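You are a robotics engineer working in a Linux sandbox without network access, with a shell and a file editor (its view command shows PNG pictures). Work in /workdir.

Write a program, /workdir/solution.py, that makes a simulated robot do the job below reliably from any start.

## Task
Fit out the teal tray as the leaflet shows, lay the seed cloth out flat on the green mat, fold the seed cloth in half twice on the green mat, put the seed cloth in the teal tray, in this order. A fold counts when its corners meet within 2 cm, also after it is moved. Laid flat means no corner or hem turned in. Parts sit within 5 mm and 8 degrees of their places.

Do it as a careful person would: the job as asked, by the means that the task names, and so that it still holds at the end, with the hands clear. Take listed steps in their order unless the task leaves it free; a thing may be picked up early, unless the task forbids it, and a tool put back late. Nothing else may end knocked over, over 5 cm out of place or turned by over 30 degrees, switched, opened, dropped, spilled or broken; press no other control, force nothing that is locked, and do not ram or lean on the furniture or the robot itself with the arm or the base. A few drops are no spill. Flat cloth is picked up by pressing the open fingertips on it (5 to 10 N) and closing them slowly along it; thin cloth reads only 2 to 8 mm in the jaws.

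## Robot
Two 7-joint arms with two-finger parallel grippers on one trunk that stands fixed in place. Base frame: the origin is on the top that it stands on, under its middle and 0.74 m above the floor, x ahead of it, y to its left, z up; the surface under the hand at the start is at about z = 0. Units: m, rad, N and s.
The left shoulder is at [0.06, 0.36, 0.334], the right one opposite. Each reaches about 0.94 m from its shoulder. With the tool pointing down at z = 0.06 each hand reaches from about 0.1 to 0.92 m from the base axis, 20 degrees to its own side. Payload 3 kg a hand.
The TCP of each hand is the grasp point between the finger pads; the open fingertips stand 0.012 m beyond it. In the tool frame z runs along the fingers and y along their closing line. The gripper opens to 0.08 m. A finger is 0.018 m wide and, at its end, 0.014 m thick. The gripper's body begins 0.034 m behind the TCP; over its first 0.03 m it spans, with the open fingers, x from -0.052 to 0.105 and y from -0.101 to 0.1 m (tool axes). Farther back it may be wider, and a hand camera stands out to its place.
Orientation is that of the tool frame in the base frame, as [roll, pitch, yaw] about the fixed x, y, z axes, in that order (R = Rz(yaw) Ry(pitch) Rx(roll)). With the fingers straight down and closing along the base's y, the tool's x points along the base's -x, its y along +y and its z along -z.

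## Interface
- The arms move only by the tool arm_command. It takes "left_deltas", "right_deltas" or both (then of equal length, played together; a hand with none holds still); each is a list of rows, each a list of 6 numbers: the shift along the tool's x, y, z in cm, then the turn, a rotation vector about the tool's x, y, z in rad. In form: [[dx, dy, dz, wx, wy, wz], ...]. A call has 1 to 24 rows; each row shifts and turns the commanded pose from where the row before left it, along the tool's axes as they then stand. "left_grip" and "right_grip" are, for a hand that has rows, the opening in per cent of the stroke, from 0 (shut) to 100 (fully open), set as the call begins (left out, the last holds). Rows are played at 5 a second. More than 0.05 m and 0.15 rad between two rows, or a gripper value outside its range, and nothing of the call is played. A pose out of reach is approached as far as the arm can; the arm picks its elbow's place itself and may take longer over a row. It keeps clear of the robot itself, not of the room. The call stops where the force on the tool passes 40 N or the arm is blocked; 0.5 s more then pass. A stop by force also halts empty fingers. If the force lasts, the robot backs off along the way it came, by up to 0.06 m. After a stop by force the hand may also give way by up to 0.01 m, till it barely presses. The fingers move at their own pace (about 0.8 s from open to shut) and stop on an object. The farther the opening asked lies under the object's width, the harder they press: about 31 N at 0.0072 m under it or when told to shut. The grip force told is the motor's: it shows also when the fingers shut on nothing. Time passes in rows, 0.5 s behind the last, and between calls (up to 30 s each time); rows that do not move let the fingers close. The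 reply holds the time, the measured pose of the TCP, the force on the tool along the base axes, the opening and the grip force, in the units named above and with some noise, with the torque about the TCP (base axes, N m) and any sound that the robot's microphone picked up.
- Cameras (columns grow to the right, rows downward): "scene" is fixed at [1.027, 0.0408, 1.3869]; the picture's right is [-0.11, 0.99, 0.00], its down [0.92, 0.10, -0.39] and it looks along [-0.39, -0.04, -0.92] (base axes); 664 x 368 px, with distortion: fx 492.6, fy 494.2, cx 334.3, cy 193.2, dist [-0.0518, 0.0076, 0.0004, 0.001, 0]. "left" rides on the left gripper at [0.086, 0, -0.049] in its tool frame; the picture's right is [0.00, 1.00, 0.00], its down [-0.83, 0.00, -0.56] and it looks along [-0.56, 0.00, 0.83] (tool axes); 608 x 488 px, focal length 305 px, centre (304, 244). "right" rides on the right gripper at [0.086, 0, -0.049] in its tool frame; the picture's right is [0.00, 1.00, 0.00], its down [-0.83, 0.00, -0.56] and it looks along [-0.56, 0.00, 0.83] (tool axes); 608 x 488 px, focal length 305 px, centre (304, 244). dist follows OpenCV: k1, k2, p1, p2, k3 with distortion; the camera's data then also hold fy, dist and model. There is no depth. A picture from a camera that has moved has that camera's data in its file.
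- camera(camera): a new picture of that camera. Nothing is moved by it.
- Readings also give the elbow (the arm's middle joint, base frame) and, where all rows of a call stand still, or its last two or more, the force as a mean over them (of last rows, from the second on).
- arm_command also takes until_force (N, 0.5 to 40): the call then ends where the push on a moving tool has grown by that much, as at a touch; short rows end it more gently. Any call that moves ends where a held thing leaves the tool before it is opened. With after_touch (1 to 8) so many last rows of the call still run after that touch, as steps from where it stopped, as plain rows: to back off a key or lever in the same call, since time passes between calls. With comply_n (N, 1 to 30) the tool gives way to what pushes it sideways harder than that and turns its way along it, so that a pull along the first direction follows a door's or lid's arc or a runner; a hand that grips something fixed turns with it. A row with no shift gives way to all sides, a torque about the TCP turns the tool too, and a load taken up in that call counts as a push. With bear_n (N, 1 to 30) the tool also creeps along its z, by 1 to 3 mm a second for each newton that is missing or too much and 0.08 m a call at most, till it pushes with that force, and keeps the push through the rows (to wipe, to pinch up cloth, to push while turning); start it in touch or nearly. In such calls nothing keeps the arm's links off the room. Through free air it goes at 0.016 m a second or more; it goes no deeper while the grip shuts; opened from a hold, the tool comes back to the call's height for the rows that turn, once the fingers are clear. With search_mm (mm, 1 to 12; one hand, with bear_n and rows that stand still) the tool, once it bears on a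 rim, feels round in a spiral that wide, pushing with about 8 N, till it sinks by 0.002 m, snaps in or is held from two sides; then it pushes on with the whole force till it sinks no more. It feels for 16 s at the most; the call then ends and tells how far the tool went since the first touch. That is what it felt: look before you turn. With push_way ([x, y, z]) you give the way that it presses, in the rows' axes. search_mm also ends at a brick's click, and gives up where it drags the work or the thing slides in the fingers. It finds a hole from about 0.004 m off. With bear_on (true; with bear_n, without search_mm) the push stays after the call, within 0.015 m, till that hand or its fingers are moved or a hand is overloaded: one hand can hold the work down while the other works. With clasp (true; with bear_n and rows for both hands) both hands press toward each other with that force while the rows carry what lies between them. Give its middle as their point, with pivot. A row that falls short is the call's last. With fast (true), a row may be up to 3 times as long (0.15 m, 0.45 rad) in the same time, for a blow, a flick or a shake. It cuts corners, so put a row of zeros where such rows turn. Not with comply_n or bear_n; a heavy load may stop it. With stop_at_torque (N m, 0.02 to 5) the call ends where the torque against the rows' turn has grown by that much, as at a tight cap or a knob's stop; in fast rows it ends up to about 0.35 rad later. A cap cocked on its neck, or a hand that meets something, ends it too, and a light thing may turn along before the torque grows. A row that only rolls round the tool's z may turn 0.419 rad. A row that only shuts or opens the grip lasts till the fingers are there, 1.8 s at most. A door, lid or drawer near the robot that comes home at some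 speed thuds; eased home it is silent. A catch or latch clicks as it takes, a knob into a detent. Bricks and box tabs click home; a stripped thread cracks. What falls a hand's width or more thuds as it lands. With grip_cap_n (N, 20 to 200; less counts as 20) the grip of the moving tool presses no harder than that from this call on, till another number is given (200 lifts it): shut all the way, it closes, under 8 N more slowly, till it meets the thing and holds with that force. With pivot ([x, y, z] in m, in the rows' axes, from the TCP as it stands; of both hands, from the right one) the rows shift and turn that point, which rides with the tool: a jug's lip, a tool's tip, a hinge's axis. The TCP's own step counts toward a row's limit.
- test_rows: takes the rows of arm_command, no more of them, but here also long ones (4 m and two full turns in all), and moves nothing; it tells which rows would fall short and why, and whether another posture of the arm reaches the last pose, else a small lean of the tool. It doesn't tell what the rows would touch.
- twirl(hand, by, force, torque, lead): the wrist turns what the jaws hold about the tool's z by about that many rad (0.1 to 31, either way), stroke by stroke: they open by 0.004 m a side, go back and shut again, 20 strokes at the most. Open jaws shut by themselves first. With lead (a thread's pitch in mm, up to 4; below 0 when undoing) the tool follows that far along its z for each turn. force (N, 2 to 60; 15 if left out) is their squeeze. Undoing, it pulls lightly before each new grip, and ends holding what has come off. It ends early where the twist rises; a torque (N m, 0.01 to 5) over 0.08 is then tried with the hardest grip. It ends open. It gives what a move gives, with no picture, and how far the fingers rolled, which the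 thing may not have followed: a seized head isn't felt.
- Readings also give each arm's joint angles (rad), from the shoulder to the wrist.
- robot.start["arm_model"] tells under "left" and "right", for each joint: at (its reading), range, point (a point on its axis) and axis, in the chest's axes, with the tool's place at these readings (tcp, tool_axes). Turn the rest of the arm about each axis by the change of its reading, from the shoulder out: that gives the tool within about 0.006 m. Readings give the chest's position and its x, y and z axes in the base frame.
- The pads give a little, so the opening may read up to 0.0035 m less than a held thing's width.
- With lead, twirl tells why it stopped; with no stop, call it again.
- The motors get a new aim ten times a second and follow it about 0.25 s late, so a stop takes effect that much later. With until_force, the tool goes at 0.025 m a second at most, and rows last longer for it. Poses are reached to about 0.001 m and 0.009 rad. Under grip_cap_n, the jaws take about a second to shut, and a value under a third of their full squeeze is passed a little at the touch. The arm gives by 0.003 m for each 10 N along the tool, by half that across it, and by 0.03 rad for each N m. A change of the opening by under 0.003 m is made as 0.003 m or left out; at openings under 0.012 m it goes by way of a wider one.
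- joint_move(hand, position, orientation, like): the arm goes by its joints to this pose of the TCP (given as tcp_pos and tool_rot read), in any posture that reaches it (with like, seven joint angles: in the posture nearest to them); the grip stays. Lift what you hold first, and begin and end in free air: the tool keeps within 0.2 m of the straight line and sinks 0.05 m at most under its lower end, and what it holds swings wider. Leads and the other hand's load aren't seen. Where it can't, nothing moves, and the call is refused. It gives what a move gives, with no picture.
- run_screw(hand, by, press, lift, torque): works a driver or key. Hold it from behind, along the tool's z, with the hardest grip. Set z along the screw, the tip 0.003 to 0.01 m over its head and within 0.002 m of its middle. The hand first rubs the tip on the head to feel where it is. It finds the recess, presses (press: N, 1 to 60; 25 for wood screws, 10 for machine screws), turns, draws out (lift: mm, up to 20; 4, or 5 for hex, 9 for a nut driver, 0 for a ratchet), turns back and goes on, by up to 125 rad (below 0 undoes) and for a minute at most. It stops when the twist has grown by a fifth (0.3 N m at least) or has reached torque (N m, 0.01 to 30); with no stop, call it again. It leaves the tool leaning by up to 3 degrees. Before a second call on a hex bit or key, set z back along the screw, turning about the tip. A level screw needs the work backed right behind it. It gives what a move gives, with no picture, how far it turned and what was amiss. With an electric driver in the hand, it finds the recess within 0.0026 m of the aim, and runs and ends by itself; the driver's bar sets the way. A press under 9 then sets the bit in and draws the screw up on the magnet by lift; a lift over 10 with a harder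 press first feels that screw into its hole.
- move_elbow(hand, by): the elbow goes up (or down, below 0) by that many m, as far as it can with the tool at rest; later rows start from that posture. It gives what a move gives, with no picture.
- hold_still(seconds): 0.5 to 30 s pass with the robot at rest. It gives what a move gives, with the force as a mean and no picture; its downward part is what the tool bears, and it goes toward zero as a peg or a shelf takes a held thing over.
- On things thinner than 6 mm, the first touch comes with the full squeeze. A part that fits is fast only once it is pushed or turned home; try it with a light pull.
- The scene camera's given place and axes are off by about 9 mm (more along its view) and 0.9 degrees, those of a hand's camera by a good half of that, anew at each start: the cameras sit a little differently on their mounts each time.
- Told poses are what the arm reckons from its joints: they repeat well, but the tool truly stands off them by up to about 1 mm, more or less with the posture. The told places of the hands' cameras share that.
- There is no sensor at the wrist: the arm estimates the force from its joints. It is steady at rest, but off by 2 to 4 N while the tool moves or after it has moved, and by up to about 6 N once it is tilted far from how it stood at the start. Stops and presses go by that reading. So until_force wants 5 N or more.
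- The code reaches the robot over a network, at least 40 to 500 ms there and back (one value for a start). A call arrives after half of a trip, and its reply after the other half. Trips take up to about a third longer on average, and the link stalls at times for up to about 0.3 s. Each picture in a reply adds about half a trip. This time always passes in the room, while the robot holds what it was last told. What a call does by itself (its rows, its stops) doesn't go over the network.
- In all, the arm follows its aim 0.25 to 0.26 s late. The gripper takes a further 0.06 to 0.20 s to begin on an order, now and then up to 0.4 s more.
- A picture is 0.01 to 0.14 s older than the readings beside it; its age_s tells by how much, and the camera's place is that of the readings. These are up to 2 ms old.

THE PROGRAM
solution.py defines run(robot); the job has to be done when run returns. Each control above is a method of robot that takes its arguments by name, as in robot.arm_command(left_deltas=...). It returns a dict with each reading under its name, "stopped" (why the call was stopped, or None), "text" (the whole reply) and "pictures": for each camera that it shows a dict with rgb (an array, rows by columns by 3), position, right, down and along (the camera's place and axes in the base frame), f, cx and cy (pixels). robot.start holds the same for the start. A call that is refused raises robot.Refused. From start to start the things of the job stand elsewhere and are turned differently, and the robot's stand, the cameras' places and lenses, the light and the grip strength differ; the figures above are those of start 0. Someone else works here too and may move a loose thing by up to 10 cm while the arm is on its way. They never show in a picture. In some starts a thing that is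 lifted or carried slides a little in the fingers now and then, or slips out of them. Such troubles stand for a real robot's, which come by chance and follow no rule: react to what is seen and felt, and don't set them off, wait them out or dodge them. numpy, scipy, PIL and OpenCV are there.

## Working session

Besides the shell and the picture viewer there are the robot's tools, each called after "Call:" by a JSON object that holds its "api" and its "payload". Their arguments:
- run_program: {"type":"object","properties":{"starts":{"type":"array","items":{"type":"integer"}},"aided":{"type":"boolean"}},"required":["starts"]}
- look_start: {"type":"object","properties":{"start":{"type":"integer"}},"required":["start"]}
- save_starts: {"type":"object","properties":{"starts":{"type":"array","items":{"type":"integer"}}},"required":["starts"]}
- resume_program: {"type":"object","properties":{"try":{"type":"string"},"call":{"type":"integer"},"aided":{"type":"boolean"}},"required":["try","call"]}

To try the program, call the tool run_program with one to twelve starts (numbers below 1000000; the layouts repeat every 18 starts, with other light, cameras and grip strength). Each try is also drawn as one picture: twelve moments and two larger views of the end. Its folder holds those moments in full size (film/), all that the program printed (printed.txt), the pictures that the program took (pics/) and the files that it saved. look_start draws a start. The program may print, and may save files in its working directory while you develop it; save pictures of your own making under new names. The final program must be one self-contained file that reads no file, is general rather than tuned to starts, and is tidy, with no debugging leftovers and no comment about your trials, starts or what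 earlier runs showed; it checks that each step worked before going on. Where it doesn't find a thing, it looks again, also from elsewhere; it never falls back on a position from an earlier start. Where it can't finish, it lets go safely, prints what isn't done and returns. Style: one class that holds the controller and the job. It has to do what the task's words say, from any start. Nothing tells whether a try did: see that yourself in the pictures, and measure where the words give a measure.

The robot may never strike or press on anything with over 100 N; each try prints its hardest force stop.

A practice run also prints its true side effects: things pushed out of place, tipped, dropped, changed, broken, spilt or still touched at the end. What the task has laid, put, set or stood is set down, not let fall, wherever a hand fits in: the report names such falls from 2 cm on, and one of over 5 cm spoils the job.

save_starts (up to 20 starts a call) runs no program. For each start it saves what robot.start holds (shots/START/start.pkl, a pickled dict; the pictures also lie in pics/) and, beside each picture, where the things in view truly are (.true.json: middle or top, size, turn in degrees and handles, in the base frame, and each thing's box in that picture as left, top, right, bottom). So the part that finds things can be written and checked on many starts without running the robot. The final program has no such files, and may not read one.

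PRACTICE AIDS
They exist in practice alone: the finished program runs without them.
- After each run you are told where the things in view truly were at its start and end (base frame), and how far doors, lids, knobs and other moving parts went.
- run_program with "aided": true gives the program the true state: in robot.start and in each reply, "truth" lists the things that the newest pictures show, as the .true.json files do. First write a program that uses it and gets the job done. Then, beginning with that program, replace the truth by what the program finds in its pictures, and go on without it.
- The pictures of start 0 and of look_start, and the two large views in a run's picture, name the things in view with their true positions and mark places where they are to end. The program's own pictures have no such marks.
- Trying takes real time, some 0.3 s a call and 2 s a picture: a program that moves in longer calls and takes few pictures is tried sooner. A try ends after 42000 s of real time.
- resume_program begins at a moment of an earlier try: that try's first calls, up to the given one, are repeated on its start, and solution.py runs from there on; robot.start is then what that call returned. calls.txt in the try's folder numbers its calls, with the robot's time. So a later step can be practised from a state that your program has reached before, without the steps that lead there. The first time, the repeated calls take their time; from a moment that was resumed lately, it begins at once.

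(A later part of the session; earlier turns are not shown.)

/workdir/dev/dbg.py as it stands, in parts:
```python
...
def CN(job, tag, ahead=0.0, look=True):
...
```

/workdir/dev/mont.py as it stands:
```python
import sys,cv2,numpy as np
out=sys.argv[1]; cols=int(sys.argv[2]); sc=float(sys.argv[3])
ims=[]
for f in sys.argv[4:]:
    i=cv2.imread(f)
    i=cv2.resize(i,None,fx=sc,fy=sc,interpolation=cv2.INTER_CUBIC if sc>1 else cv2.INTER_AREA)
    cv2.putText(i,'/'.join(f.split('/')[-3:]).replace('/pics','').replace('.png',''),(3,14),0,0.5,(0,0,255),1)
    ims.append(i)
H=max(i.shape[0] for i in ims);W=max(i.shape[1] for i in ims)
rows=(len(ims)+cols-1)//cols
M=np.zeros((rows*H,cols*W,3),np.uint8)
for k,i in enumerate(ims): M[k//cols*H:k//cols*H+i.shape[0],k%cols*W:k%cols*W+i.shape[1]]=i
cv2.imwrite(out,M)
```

Call:
{"api": "run_program", "payload": {"starts": [0,1,3,4,7,9,11,12,13,14], "aided": true}}

```text
start 0: the program ran to its end; ended at 710 s after 430 calls; force stops 0; side effects: none; picture: runs/041_start0/film.png
truly, at the start (base frame, m): teal tray middle [0.513, 0.325, 0.016], turned 94.0 degrees; bamboo lath middle [0.463, -0.451, 0.012], turned 130.0 degrees; bamboo lath middle [0.539, -0.345, 0.022], turned 89.0 degrees; bamboo lath middle [0.54, -0.291, 0.022], turned 89.0 degrees; bamboo lath middle [0.484, -0.207, 0.01], turned -92.0 degrees; seed cloth middle [0.461, -0.041, 0.025], its own corners [[0.562, -0.03, 0.008], [0.491, -0.025, 0.001], [0.372, -0.034, 0.001], [0.482, -0.079, 0.03]], 14% lying open; green mat top [0.51, 0.005, 0.0], turned 90.0 degrees; teal tray top [0.519, 0.325, 0.016], turned 94.0 degrees; parts board middle [0.51, -0.318, 0.014], turned 89.0 degrees; leaflet middle [0.202, 0.034, 0.133],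 turned 77.0 degrees
truly, at the end (base frame, m): teal tray middle [0.512, 0.325, 0.016], turned 94.0 degrees; bamboo lath middle [0.518, 0.352, 0.01], turned 94.0 degrees; bamboo lath middle [0.524, 0.247, 0.01], turned -86.0 degrees; bamboo lath middle [0.513, 0.404, 0.01], turned 94.0 degrees; bamboo lath middle [0.52, 0.3, 0.01], turned 94.0 degrees; white seed label middle [0.397, 0.317, 0.053], turned 94.0 degrees; seed cloth middle [0.531, 0.021, 0.002], its own corners [[0.376, 0.174, 0.018], [0.383, -0.106, 0.024], [0.68, -0.139, 0.001], [0.687, 0.158, 0.012]], 95% lying open; green mat top [0.51, 0.005, 0.0], turned 90.0 degrees; teal tray top [0.519, 0.326, 0.016], turned 94.0 degrees; parts board middle [0.51, -0.318, 0.014], turned 89.0 degrees
the cloth would not lie flat

start 1: the program ran to its end; ended at 1027 s after 530 calls; force stops 0; side effects: none; picture: runs/041_start1/film.png
truly, at the start (base frame, m): teal tray middle [0.537, 0.33, 0.016], turned 84.0 degrees; bamboo lath middle [0.475, -0.436, 0.006], turned -90.0 degrees; bamboo lath middle [0.56, -0.337, 0.022], turned 90.0 degrees; bamboo lath middle [0.56, -0.283, 0.022], turned 90.0 degrees; bamboo lath middle [0.457, -0.2, 0.01], turned 90.0 degrees; white seed label middle [0.391, -0.28, 0.049], turned 90.0 degrees; seed cloth middle [0.449, -0.056, 0.022], its own corners [[0.538, -0.081, 0.011], [0.474, -0.035, 0.001], [0.375, -0.03, 0.001], [0.477, -0.103, 0.001]], 15% lying open; green mat top [0.51, 0.005, 0.0], turned 90.0 degrees; teal tray top [0.544, 0.33, 0.016], turned 84.0 degrees; parts board middle [0.53, -0.31, 0.014], turned 90.0 degrees
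truly, at the end (base frame, m): teal tray middle [0.538, 0.336, 0.016], turned 86.0 degrees; bamboo lath middle [0.537, 0.257, 0.01], turned 86.0 degrees; bamboo lath middle [0.544, 0.363, 0.01], turned -94.0 degrees; bamboo lath middle [0.549, 0.413, 0.01], turned -95.0 degrees; bamboo lath middle [0.54, 0.309, 0.01], turned 86.0 degrees; white seed label middle [0.423, 0.344, 0.053], turned 86.0 degrees; seed cloth middle [0.529, 0.296, 0.026], its own corners [[0.65, 0.273, 0.016], [0.488, 0.19, 0.004], [0.494, 0.223, 0.001], [0.619, 0.262, 0.017]], 29% lying open; green mat top [0.51, 0.005, 0.0], turned 90.0 degrees; teal tray top [0.544, 0.336, 0.016], turned 86.0 degrees; parts board middle [0.53, -0.31, 0.014], turned 90.0 degrees

start 3: the program ran to its end; ended at 731 s after 434 calls; force stops 0; side effects: none; picture: runs/041_start3/film.png
truly, at the start (base frame, m): teal tray middle [0.552, 0.326, 0.016], turned 78.0 degrees; bamboo lath middle [0.406, -0.376, 0.018], turned 65.0 degrees; bamboo lath middle [0.549, -0.34, 0.022], turned 79.0 degrees; bamboo lath middle [0.559, -0.287, 0.022], turned 79.0 degrees; bamboo lath middle [0.586, -0.208, 0.015], turned -88.0 degrees; white seed label middle [0.393, -0.252, 0.049], turned 79.0 degrees; seed cloth middle [0.453, -0.013, 0.026], its own corners [[0.55, 0.013, 0.021], [0.487, 0.009, 0.001], [0.355, -0.012, 0.001], [0.481, -0.047, 0.016]], 15% lying open; green mat top [0.51, 0.005, 0.0], turned 90.0 degrees; teal tray top [0.559, 0.324, 0.016], turned 78.0 degrees; parts board middle [0.524, -0.308, 0.014], turned 79.0 degrees
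truly, at the end (base frame, m): teal tray middle [0.552, 0.327, 0.016], turned 78.0 degrees; bamboo lath middle [0.554, 0.299, 0.01], turned 78.0 degrees; bamboo lath middle [0.543, 0.249, 0.01], turned 78.0 degrees; bamboo lath middle [0.564, 0.351, 0.01], turned 78.0 degrees; bamboo lath middle [0.575, 0.402, 0.01], turned -102.0 degrees; white seed label middle [0.439, 0.351, 0.053], turned 78.0 degrees; seed cloth middle [0.552, 0.003, 0.002], its own corners [[0.664, 0.161, 0.005], [0.664, -0.137, 0.013], [0.431, -0.156, 0.001], [0.427, 0.157, 0.001]], 85% lying open; green mat top [0.51, 0.005, 0.0], turned 90.0 degrees; teal tray top [0.559, 0.325, 0.016], turned 78.0 degrees; parts board middle [0.524, -0.308, 0.014], turned 79.0 degrees
the cloth would not lie flat

start 4: the program ran to its end; ended at 1252 s after 625 calls; force stops 1, the hardest at 60 N; side effects: none; picture: runs/041_start4/film.png
truly, at the start (base frame, m): teal tray middle [0.522, 0.372, 0.016], turned 94.0 degrees; bamboo lath middle [0.356, -0.233, 0.006], turned 4.0 degrees; bamboo lath middle [0.56, -0.287, 0.022], turned 90.0 degrees; bamboo lath middle [0.56, -0.233, 0.022], turned 90.0 degrees; bamboo lath middle [0.577, -0.146, 0.012], turned 175.0 degrees; white seed label middle [0.391, -0.23, 0.049], turned 90.0 degrees; seed cloth middle [0.447, 0.104, 0.026], its own corners [[0.55, 0.122, 0.013], [0.466, 0.117, 0.001], [0.357, 0.12, 0.001], [0.464, 0.063, 0.04]], 15% lying open; green mat top [0.51, 0.055, 0.0], turned 90.0 degrees; teal tray top [0.528, 0.372, 0.016], turned 94.0 degrees; parts board middle [0.53, -0.26, 0.014], turned 90.0 degrees
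truly, at the end (base frame, m): teal tray middle [0.522, 0.372, 0.016], turned 94.0 degrees; bamboo lath middle [0.533, 0.295, 0.01], turned 94.0 degrees; bamboo lath middle [0.529, 0.347, 0.01], turned -86.0 degrees; bamboo lath middle [0.522, 0.45, 0.01], turned 94.0 degrees; bamboo lath middle [0.526, 0.399, 0.01], turned -86.0 degrees; white seed label middle [0.407, 0.366, 0.053], turned 94.0 degrees; seed cloth middle [0.533, 0.072, 0.002], its own corners [[0.376, 0.231, 0.001], [0.665, 0.214, 0.017], [0.688, -0.089, 0.01], [0.441, -0.058, 0.001]], 95% lying open; green mat top [0.51, 0.055, 0.0], turned 90.0 degrees; teal tray top [0.528, 0.372, 0.016], turned 94.0 degrees; parts board middle [0.53, -0.26, 0.014], turned 90.0 degrees
the cloth would not lie flat

start 7: the program ran to its end; ended at 1268 s after 746 calls; force stops 4, the hardest at 64 N; side effects: none; picture: runs/041_start7/film.png
truly, at the start (base frame, m): teal tray middle [0.508, 0.233, 0.016], turned 88.0 degrees; bamboo lath middle [0.456, -0.515, 0.018], turned 108.0 degrees; bamboo lath middle [0.548, -0.435, 0.022], turned 89.0 degrees; bamboo lath middle [0.549, -0.381, 0.022], turned 89.0 degrees; bamboo lath middle [0.512, -0.314, 0.022], turned 94.0 degrees; white seed label middle [0.381, -0.374, 0.049], turned 89.0 degrees; seed cloth middle [0.515, -0.073, 0.024], its own corners [[0.618, -0.055, 0.026], [0.548, -0.05, 0.001], [0.447, -0.044, 0.001], [0.551, -0.106, 0.001]], 15% lying open; green mat top [0.51, -0.095, 0.0], turned 90.0 degrees; teal tray top [0.515, 0.232, 0.016], turned 88.0 degrees; parts board middle [0.519, -0.408, 0.014], turned 89.0 degrees; leaflet middle [0.195, -0.077, 0.133], turned 90.0 degrees
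truly, at the end (base frame, m): teal tray middle [0.504, 0.232, 0.016], turned 88.0 degrees; bamboo lath middle [0.51, 0.206, 0.01], turned -91.0 degrees; bamboo lath middle [0.507, 0.153, 0.01], turned -92.0 degrees; bamboo lath middle [0.511, 0.257, 0.01], turned 88.0 degrees; bamboo lath middle [0.513, 0.309, 0.01], turned 88.0 degrees; white seed label middle [0.38, -0.37, 0.049], turned 88.0 degrees; seed cloth middle [0.541, -0.093, 0.003], its own corners [[0.388, -0.248, 0.014], [0.406, 0.011, 0.008], [0.696, 0.033, 0.001], [0.64, -0.213, 0.027]], 91% lying open; green mat top [0.51, -0.095, 0.0], turned 90.0 degrees; teal tray top [0.511, 0.232, 0.016], turned 88.0 degrees; parts board middle [0.518, -0.405, 0.014], turned 88.0 degrees
the laths are not all in their slots
the cloth would not lie flat

start 9: the program ran to its end; ended at 752 s after 468 calls; force stops 0; side effects: none; picture: runs/041_start9/film.png
truly, at the start (base frame, m): teal tray middle [0.514, 0.329, 0.016], turned 95.0 degrees; bamboo lath middle [0.581, -0.47, 0.011], turned -138.0 degrees; bamboo lath middle [0.539, -0.342, 0.022], turned 90.0 degrees; bamboo lath middle [0.539, -0.288, 0.022], turned 90.0 degrees; bamboo lath middle [0.509, -0.213, 0.016], turned 76.0 degrees; white seed label middle [0.37, -0.286, 0.049], turned 90.0 degrees; seed cloth middle [0.452, -0.017, 0.021], its own corners [[0.558, -0.043, 0.018], [0.473, -0.025, 0.001], [0.359, -0.014, 0.001], [0.484, -0.042, 0.034]], 17% lying open; green mat top [0.51, 0.005, 0.0], turned 90.0 degrees; teal tray top [0.521, 0.33, 0.016], turned 95.0 degrees; parts board middle [0.509, -0.315, 0.014], turned 90.0 degrees; leaflet middle [0.163, -0.013, 0.133], turned 91.0 degrees
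truly, at the end (base frame, m): teal tray middle [0.514, 0.328, 0.016], turned 96.0 degrees; bamboo lath middle [0.528, 0.251, 0.01], turned 96.0 degrees; bamboo lath middle [0.525, 0.303, 0.01], turned 96.0 degrees; bamboo lath middle [0.518, 0.355, 0.01], turned 96.0 degrees; bamboo lath middle [0.511, 0.405, 0.01], turned 96.0 degrees; white seed label middle [0.4, 0.317, 0.053], turned 95.0 degrees; seed cloth middle [0.568, 0.003, 0.002], its own corners [[0.673, 0.155, 0.004], [0.68, -0.139, 0.017], [0.448, -0.156, 0.001], [0.454, 0.15, 0.001]], 86% lying open; green mat top [0.51, 0.005, 0.0], turned 90.0 degrees; teal tray top [0.521, 0.329, 0.016], turned 96.0 degrees; parts board middle [0.509, -0.315, 0.014], turned 90.0 degrees
the cloth would not lie flat

start 11: the program ran to its end; ended at 804 s after 436 calls; force stops 2, the hardest at 47 N; side effects: none; picture: runs/041_start11/film.png
truly, at the start (base frame, m): teal tray middle [0.529, 0.371, 0.016], turned 83.0 degrees; bamboo lath middle [0.586, -0.407, 0.006], turned -100.0 degrees; bamboo lath middle [0.56, -0.287, 0.022], turned 90.0 degrees; bamboo lath middle [0.56, -0.233, 0.022], turned 90.0 degrees; bamboo lath middle [0.56, -0.179, 0.022], turned 90.0 degrees; white seed label middle [0.391, -0.23, 0.049], turned 90.0 degrees; seed cloth middle [0.515, 0.068, 0.025], its own corners [[0.613, 0.069, 0.009], [0.547, 0.085, 0.001], [0.436, 0.126, 0.001], [0.526, 0.015, 0.001]], 16% lying open; green mat top [0.51, 0.055, 0.0], turned 90.0 degrees; teal tray top [0.536, 0.371, 0.016], turned 83.0 degrees; parts board middle [0.53, -0.26, 0.014], turned 90.0 degrees
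truly, at the end (base frame, m): teal tray middle [0.528, 0.372, 0.016], turned 83.0 degrees; bamboo lath middle [0.526, 0.295, 0.01], turned -97.0 degrees; bamboo lath middle [0.531, 0.346, 0.01], turned 83.0 degrees; bamboo lath middle [0.54, 0.397, 0.01], turned 83.0 degrees; bamboo lath middle [0.546, 0.449, 0.01], turned 83.0 degrees; white seed label middle [0.414, 0.388, 0.053], turned 83.0 degrees; seed cloth middle [0.532, 0.362, 0.024], its own corners [[0.549, 0.278, 0.018], [0.6, 0.293, 0.024], [0.626, 0.295, 0.018], [0.57, 0.278, 0.017]], 27% lying open; green mat top [0.51, 0.055, 0.0], turned 90.0 degrees; teal tray top [0.535, 0.372, 0.016], turned 83.0 degrees; parts board middle [0.53, -0.26, 0.014], turned 90.0 degrees

start 12: the program ran to its end; ended at 600 s after 359 calls; force stops 0; side effects: none; picture: runs/041_start12/film.png
truly, at the start (base frame, m): teal tray middle [0.536, 0.227, 0.016], turned 79.0 degrees; bamboo lath middle [0.569, -0.535, 0.015], turned 63.0 degrees; bamboo lath middle [0.556, -0.444, 0.022], turned 91.0 degrees; bamboo lath middle [0.555, -0.39, 0.022], turned 91.0 degrees; bamboo lath middle [0.612, -0.336, 0.022], turned 86.0 degrees; white seed label middle [0.386, -0.39, 0.049], turned 91.0 degrees; seed cloth middle [0.513, -0.054, 0.021], its own corners [[0.611, -0.07, 0.013], [0.545, -0.035, 0.001], [0.427, -0.02, 0.001], [0.536, -0.104, 0.001]], 15% lying open; green mat top [0.51, -0.095, 0.0], turned 90.0 degrees; teal tray top [0.542, 0.225, 0.016], turned 79.0 degrees; parts board middle [0.526, -0.417, 0.014], turned 91.0 degrees; leaflet middle [0.208, -0.085, 0.133], turned 83.0 degrees
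truly, at the end (base frame, m): teal tray middle [0.535, 0.226, 0.016], turned 79.0 degrees; bamboo lath middle [0.527, 0.149, 0.01], turned 79.0 degrees; bamboo lath middle [0.546, 0.251, 0.01], turned 79.0 degrees; bamboo lath middle [0.555, 0.301, 0.01], turned 79.0 degrees; bamboo lath middle [0.535, 0.199, 0.01], turned 79.0 degrees; white seed label middle [0.422, 0.247, 0.053], turned 79.0 degrees; seed cloth middle [0.518, 0.184, 0.026], its own corners [[0.494, 0.116, 0.001], [0.615, 0.156, 0.016], [0.63, 0.156, 0.012], [0.453, 0.08, 0.005]], 30% lying open; green mat top [0.51, -0.095, 0.0], turned 90.0 degrees; teal tray top [0.542, 0.224, 0.016], turned 79.0 degrees; parts board middle [0.526, -0.417, 0.014], turned 91.0 degrees

start 13: the program ran to its end; ended at 577 s after 350 calls; force stops 0; side effects: none; picture: runs/041_start13/film.png
truly, at the start (base frame, m): teal tray middle [0.535, 0.322, 0.016], turned 94.0 degrees; bamboo lath middle [0.502, -0.472, 0.01], turned -58.0 degrees; bamboo lath middle [0.55, -0.338, 0.022], turned 80.0 degrees; bamboo lath middle [0.56, -0.284, 0.022], turned 80.0 degrees; bamboo lath middle [0.569, -0.231, 0.022], turned 80.0 degrees; white seed label middle [0.394, -0.251, 0.049], turned 80.0 degrees; seed cloth middle [0.49, -0.059, 0.021], its own corners [[0.587, -0.042, 0.018], [0.52, -0.035, 0.001], [0.401, -0.048, 0.001], [0.523, -0.089, 0.001]], 16% lying open; green mat top [0.51, 0.005, 0.0], turned 90.0 degrees; teal tray top [0.542, 0.322, 0.016], turned 94.0 degrees; parts board middle [0.525, -0.306, 0.014], turned 80.0 degrees; leaflet middle [0.202, 0.021, 0.133], turned 93.0 degrees
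truly, at the end (base frame, m): teal tray middle [0.535, 0.321, 0.016], turned 94.0 degrees; bamboo lath middle [0.546, 0.243, 0.01], turned -86.0 degrees; bamboo lath middle [0.544, 0.296, 0.01], turned 94.0 degrees; bamboo lath middle [0.535, 0.399, 0.01], turned 94.0 degrees; bamboo lath middle [0.539, 0.347, 0.01], turned 94.0 degrees; white seed label middle [0.42, 0.313, 0.053], turned 94.0 degrees; seed cloth middle [0.538, 0.309, 0.022], its own corners [[0.59, 0.219, 0.012], [0.582, 0.219, 0.018], [0.623, 0.246, 0.017], [0.614, 0.242, 0.018]], 27% lying open; green mat top [0.51, 0.005, 0.0], turned 90.0 degrees; teal tray top [0.541, 0.321, 0.016], turned 94.0 degrees; parts board middle [0.525, -0.306, 0.014], turned 80.0 degrees

start 14: the program ran to its end; ended at 662 s after 373 calls; force stops 0; side effects: none; picture: runs/041_start14/film.png
truly, at the start (base frame, m): teal tray middle [0.507, 0.321, 0.016], turned 87.0 degrees; bamboo lath middle [0.511, -0.497, 0.011], turned 165.0 degrees; bamboo lath middle [0.546, -0.349, 0.022], turned 88.0 degrees; bamboo lath middle [0.548, -0.295, 0.022], turned 88.0 degrees; bamboo lath middle [0.549, -0.241, 0.022], turned 88.0 degrees; seed cloth middle [0.446, 0.018, 0.025], its own corners [[0.547, 0.01, 0.008], [0.459, 0.01, 0.001], [0.386, 0.028, 0.001], [0.476, -0.001, 0.039]], 16% lying open; green mat top [0.51, 0.005, 0.0], turned 90.0 degrees; teal tray top [0.514, 0.321, 0.016], turned 87.0 degrees; parts board middle [0.517, -0.321, 0.014], turned 88.0 degrees; leaflet middle [0.194, -0.019, 0.133], turned 93.0 degrees
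truly, at the end (base frame, m): teal tray middle [0.506, 0.32, 0.016], turned 87.0 degrees; bamboo lath middle [0.507, 0.243, 0.01], turned -93.0 degrees; bamboo lath middle [0.51, 0.294, 0.01], turned 87.0 degrees; bamboo lath middle [0.512, 0.346, 0.01], turned 87.0 degrees; bamboo lath middle [0.515, 0.397, 0.01], turned 87.0 degrees; white seed label middle [0.39, 0.326, 0.053], turned 87.0 degrees; seed cloth middle [0.498, 0.277, 0.029], its own corners [[0.607, 0.243, 0.017], [0.586, 0.248, 0.017], [0.51, 0.198, 0.001], [0.392, 0.17, 0.039]], 32% lying open; green mat top [0.51, 0.005, 0.0], turned 90.0 degrees; teal tray top [0.512, 0.32, 0.016], turned 87.0 degrees; parts board middle [0.517, -0.321, 0.014], turned 88.0 degrees
```

```bash
cd /workdir; cat > dev/sum.sh <<'P'
#!/bin/bash
cd /workdir; n=${1:-$(ls -d runs/* | tail -1 | sed 's/runs.//; s/_.*//')}
for d in runs/${n}_*; do echo "== $d: $(grep '^show' $d/log.txt | sed 's/show [0-9]* //; s/ *area / /; s/ open.*//' | tr '\n' ' ')"; grep -E 'TROUBLE|CN (FOLDED|END|spine|turned)|slip ' $d/log.txt | cut -c1-150; done
P
chmod +x dev/sum.sh; dev/sum.sh
```

```text
== runs/041_start0:  0.12  0.38  0.37  0.88  0.88  0.91  0.97  0.89  0.97  0.97  0.65  0.96 
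TROUBLE a lath could not be taken
TROUBLE the cloth would not lie flat
== runs/041_start1:  0.12  0.35  0.41  0.73  0.97 FLAT 0.98 fold 0.98 fold 0.49 stack 0.33 end 
TROUBLE a lath could not be taken
TROUBLE what was held slipped from the fingers
   CN FOLDED pairs [[6, 3, -9], [74, -35, -5]] max 82 0.018
   CN FOLDED [436, 6, 3] [[-3, -88, 5], [-20, 96, -2], [19, 61, -2], [5, -68, -2]] max 185 0.038
   CN spine [430, 8, 3] [[-11, -90, 4], [-13, 103, -2], [23, 58, -2], [1, -70, -2]] max 193 0.038
   CN turned [489, 32, 3] [[-67, -54, 0], [68, 77, 2], [44, 33, -2], [-45, -56, -2]] max 189 0.077
   CN END [563, 237, 10] [[36, -87, 6], [-47, 75, -6], [-14, 69, -8], [25, -56, 8]] max 182 0.054
== runs/041_start11:  0.14  0.30  0.96  0.86  0.92  0.64  0.63  0.57  0.45  0.84  1.00 FLAT 0.99 fold 0.99 fold 0.50 stack 0.29 end 
   CN FOLDED pairs [[26, 1, -15], [-59, -31, -16]] max 69 0.019
   CN FOLDED [434, 10, 5] [[-18, 37, -4], [-5, -19, 11], [21, -33, -2], [2, 15, -4]] max 80 0.033
   CN spine [428, 12, 5] [[-16, 38, -4], [-4, -19, 8], [18, -36, -1], [1, 16, -4]] max 81 0.046
   CN turned [515, 41, 3] [[4, 43, -2], [-9, -17, -1], [1, -41, 3], [5, 15, -2]] max 84 0.093
   CN END [586, 286, 19] [[-8, 37, -1], [7, -14, 5], [9, -40, -1], [-8, 16, -2]] max 79 0.051
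== runs/041_start12:  0.13  0.46  0.66  0.98 FLAT 1.00 fold 1.00 fold 0.49 stack 0.32 end 
   CN FOLDED pairs [[-1, -5, -1], [-4, 11, -4]] max 12 0.015
   CN FOLDED [427, -110, 3] [[58, 50, 4], [16, -62, -1], [0, -72, -2], [-75, 84, -2]] max 174 0.045
   CN spine [420, -108, 1] [[64, 47, 0], [13, -67, 0], [-6, -75, 0], [-70, 94, 0]] max 181 0.044
   CN turned [451, -90, 2] [[60, -21, -1], [-41, -52, 3], [-59, -47, -1], [40, 118, -1]] max 192 0.073
   CN END [548, 127, 8] [[-11, 54, -8], [29, -67, 8], [29, -82, 3], [-47, 95, -4]] max 193 0.061
== runs/041_start13:  0.13  0.30  0.30  0.95 FLAT 1.01 fold 1.01 fold 0.50 stack 0.25 end 
   CN FOLDED pairs [[33, 8, -2], [35, 3, -1]] max 35 0.013
   CN FOLDED [426, -36, 3] [[-15, 31, -2], [-11, 15, 4], [21, -28, 0], [5, -17, -2]] max 69 0.038
   CN spine [411, -32, 1] [[-13, 24, 0], [-12, 18, 0], [17, -26, 0], [8, -14, 1]] max 58 0.049
   CN turned [565, 2, 1] [[-4, 28, 1], [-5, 22, 0], [9, -29, 0], [0, -21, 0]] max 58 0.088
   CN END [602, 231, 16] [[-12, 12, -4], [-12, 20, 2], [15, -21, 1], [11, -12, 2]] max 49 0.044
== runs/041_start14:  0.14  0.34  0.43  0.34  0.85 FLAT 1.00 fold 1.00 fold 0.49 stack 0.31 end 
TROUBLE what was held slipped from the fingers
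   CN FOLDED pairs [[1, 0, -4], [0, 0, 0]] max 41 0.017
   CN FOLDED pairs [[25, 39, -2], [-13, -61, -3]] max 62 0.054
   CN spine pairs [[26, 41, -2], [0, 0, 0]] max 63 0.051
   CN turned pairs [[40, 22, -1], [-9, -46, -4]] max 47 0.085
   CN END pairs [[0, 0, 0], [-50, 76, -16]] max 92 0.06
== runs/041_start3:  0.12  0.32  0.33  0.32  0.38  0.43  0.98  0.95  0.90  0.96  0.88  0.92 
 433.0 slip      l [390 173 396] F[ 1 -2 -1] w10.4 g25 | r [ 391 -159  397] F[0 1 1] w3.1 g27 |  rt544
TROUBLE the cloth would not lie flat
== runs/041_start4:  0.12  0.35  0.60  0.98  0.98  0.93  0.95  0.94  0.91  0.97  0.97  0.96 
TROUBLE the lath is no longer where it was seen
TROUBLE the cloth would not lie flat
== runs/041_start7:  0.12  0.36  0.38  0.80  0.94  0.78  0.98  0.95  0.99  1.00  0.80  0.86 
TROUBLE a lath could not be taken
TROUBLE the laths are not all in their slots
 964.0 slip      l [390  72 396] F[-2  0  0] w2.3 g34 | r [ 390 -262  397] F[1 2 0] w2.3 g34 |  rt1102
TROUBLE the cloth would not lie flat
== runs/041_start9:  0.15  0.31  0.82  1.00  0.96  0.91  0.94  1.00  0.97  0.95  0.86  0.95 
TROUBLE a lath could not be taken
TROUBLE the cloth would not lie flat
```

```bash
cd /workdir && for s in 1 11 12 13 14; do echo == $s; sed -n '/FLAT/,/stack/p' runs/041_start$s/log.txt | grep -E 'pinch|CN|SHORT|lifted' | grep -v ' pinch ' | cut -c1-175; done; f=""; for s in 1 11 12 13 14; do f="$f $(ls runs/041_start$s/show_*.png | tail -4 | head -3)"; done; python3 dev/mont.py v/a.png 6 0.52 $f
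```

```text
== 1
 937.0 lifted    l [535 138  22] F[0 0 1] w2.7 g21 | r [ 530 -127   22] F[-1  1  0] w2.7 g21 |  rt1257
   CN hang pairs [[26, -1, -2], [-51, 38, -15]] max 65 0.18
   CN laid pairs [[7, 1, -9], [69, -38, -3]] max 79 0.02
   CN FOLDED pairs [[6, 3, -9], [74, -35, -5]] max 82 0.018
 972.5 lifted    l [546  36  24] F[ 1  0 -1] w2.3 g21 | r [462 -43  25] F[-2  1  0] w2.7 g21 |  rt1375
   CN hang [386, 9, 16] [[-40, -83, 8], [0, 90, -1], [44, 61, -15], [-2, -67, 7]] max 178 0.178
   CN laid [436, 6, 2] [[-4, -88, 4], [-20, 96, -1], [19, 61, -1], [5, -68, -1]] max 185 0.053
   CN FOLDED [436, 6, 3] [[-3, -88, 5], [-20, 96, -2], [19, 61, -2], [5, -68, -2]] max 185 0.038
== 11
 715.3 lifted    l [541 182  22] F[-2 -3  2] w2.4 g20 | r [540 -82  22] F[ 0  3 -1] w1.8 g6 |  rt1487
   CN hang pairs [[25, 4, -3], [-20, -11, -32]] max 39 0.178
   CN laid pairs [[25, 1, -17], [-64, -31, -15]] max 72 0.019
   CN FOLDED pairs [[26, 1, -15], [-59, -31, -16]] max 69 0.019
 750.0 lifted    l [545  77  24] F[ 0 -2  2] w3.9 g20 | r [462  -4  23] F[ 0  1 -2] w2.4 g20 |  rt1592
   CN hang [360, 19, 19] [[0, 30, -15], [-23, -26, 12], [3, -23, -1], [20, 18, 5]] max 65 0.178
   CN laid [434, 10, 5] [[-19, 38, -4], [-6, -20, 9], [23, -34, -1], [2, 16, -4]] max 82 0.054
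   CN FOLDED [434, 10, 5] [[-18, 37, -4], [-5, -19, 11], [21, -33, -2], [2, 15, -4]] max 80 0.033
== 12
 517.1 lifted    l [524  42  20] F[ 0  0 -2] w2.4 g24 | r [ 527 -226   22] F[-1  0  0] w3.2 g3 |  rt824
   CN hang pairs [[6, -11, -5], [13, -4, -2]] max 14 0.177
   CN laid pairs [[-1, -4, -1], [-4, 10, -4]] max 11 0.018
   CN FOLDED pairs [[-1, -5, -1], [-4, 11, -4]] max 12 0.015
 552.8 lifted    l [542 -62  22] F[3 0 0] w1.6 g24 | r [ 462 -145   25] F[-1  1  0] w2.4 g24 |  rt954
   CN hang [378, -98, 13] [[84, 46, -5], [-18, -62, 11], [-21, -73, 6], [-44, 90, -12]] max 167 0.176
   CN laid [427, -110, 3] [[58, 50, 5], [16, -62, -2], [0, -72, -2], [-75, 83, -2]] max 172 0.054
   CN FOLDED [427, -110, 3] [[58, 50, 4], [16, -62, -1], [0, -72, -2], [-75, 84, -2]] max 174 0.045
== 13
 492.5 lifted    l [534 137  23] F[0 0 2] w2.3 g39 | r [ 535 -134   22] F[0 0 1] w2.3 g39 |  rt720
   CN hang pairs [[-24, -3, -4], [-43, -15, -4]] max 46 0.179
   CN laid pairs [[33, 7, -2], [0, 0, 0]] max 37 0.02
   CN FOLDED pairs [[33, 8, -2], [35, 3, -1]] max 35 0.013
 527.2 lifted    l [542  35  25] F[0 1 1] w4.4 g9 | r [465 -48  24] F[0 1 1] w2.6 g17 |  rt870
   CN hang [371, -38, 12] [[8, 23, -11], [14, 33, -11], [11, -29, 8], [-33, -26, 15]] max 80 0.177
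   CN laid [418, -40, 2] [[-16, 30, -1], [-10, 14, 3], [21, -29, 0], [6, -16, -1]] max 70 0.053
   CN FOLDED [426, -36, 3] [[-15, 31, -2], [-11, 15, 4], [21, -28, 0], [5, -17, -2]] max 69 0.038
== 14
 577.2 lifted    l [530 143  22] F[-1 -1 -1] w2.3 g34 | r [ 524 -125   22] F[2 0 0] w2.7 g9 |  rt919
   CN hang pairs [[-26, 5, -6], [0, 0, 0]] max 37 0.177
   CN laid pairs [[2, -1, -1], [0, 0, 0]] max 41 0.019
   CN FOLDED pairs [[1, 0, -4], [0, 0, 0]] max 41 0.017
 610.6 lifted    l [540  33  23] F[-1 -1  0] w2.2 g34 | r [457 -46  23] F[ 0  1 -1] w2.3 g33 |  rt1029
   CN hang [382, 10, 15] [[-36, -81, 7], [-5, -66, 9], [55, 13, -11], [-13, 134, -4]] max 217 0.177
   CN laid pairs [[24, 39, -1], [-14, -61, -3]] max 63 0.054
   CN FOLDED pairs [[25, 39, -2], [-13, -61, -3]] max 62 0.054
```

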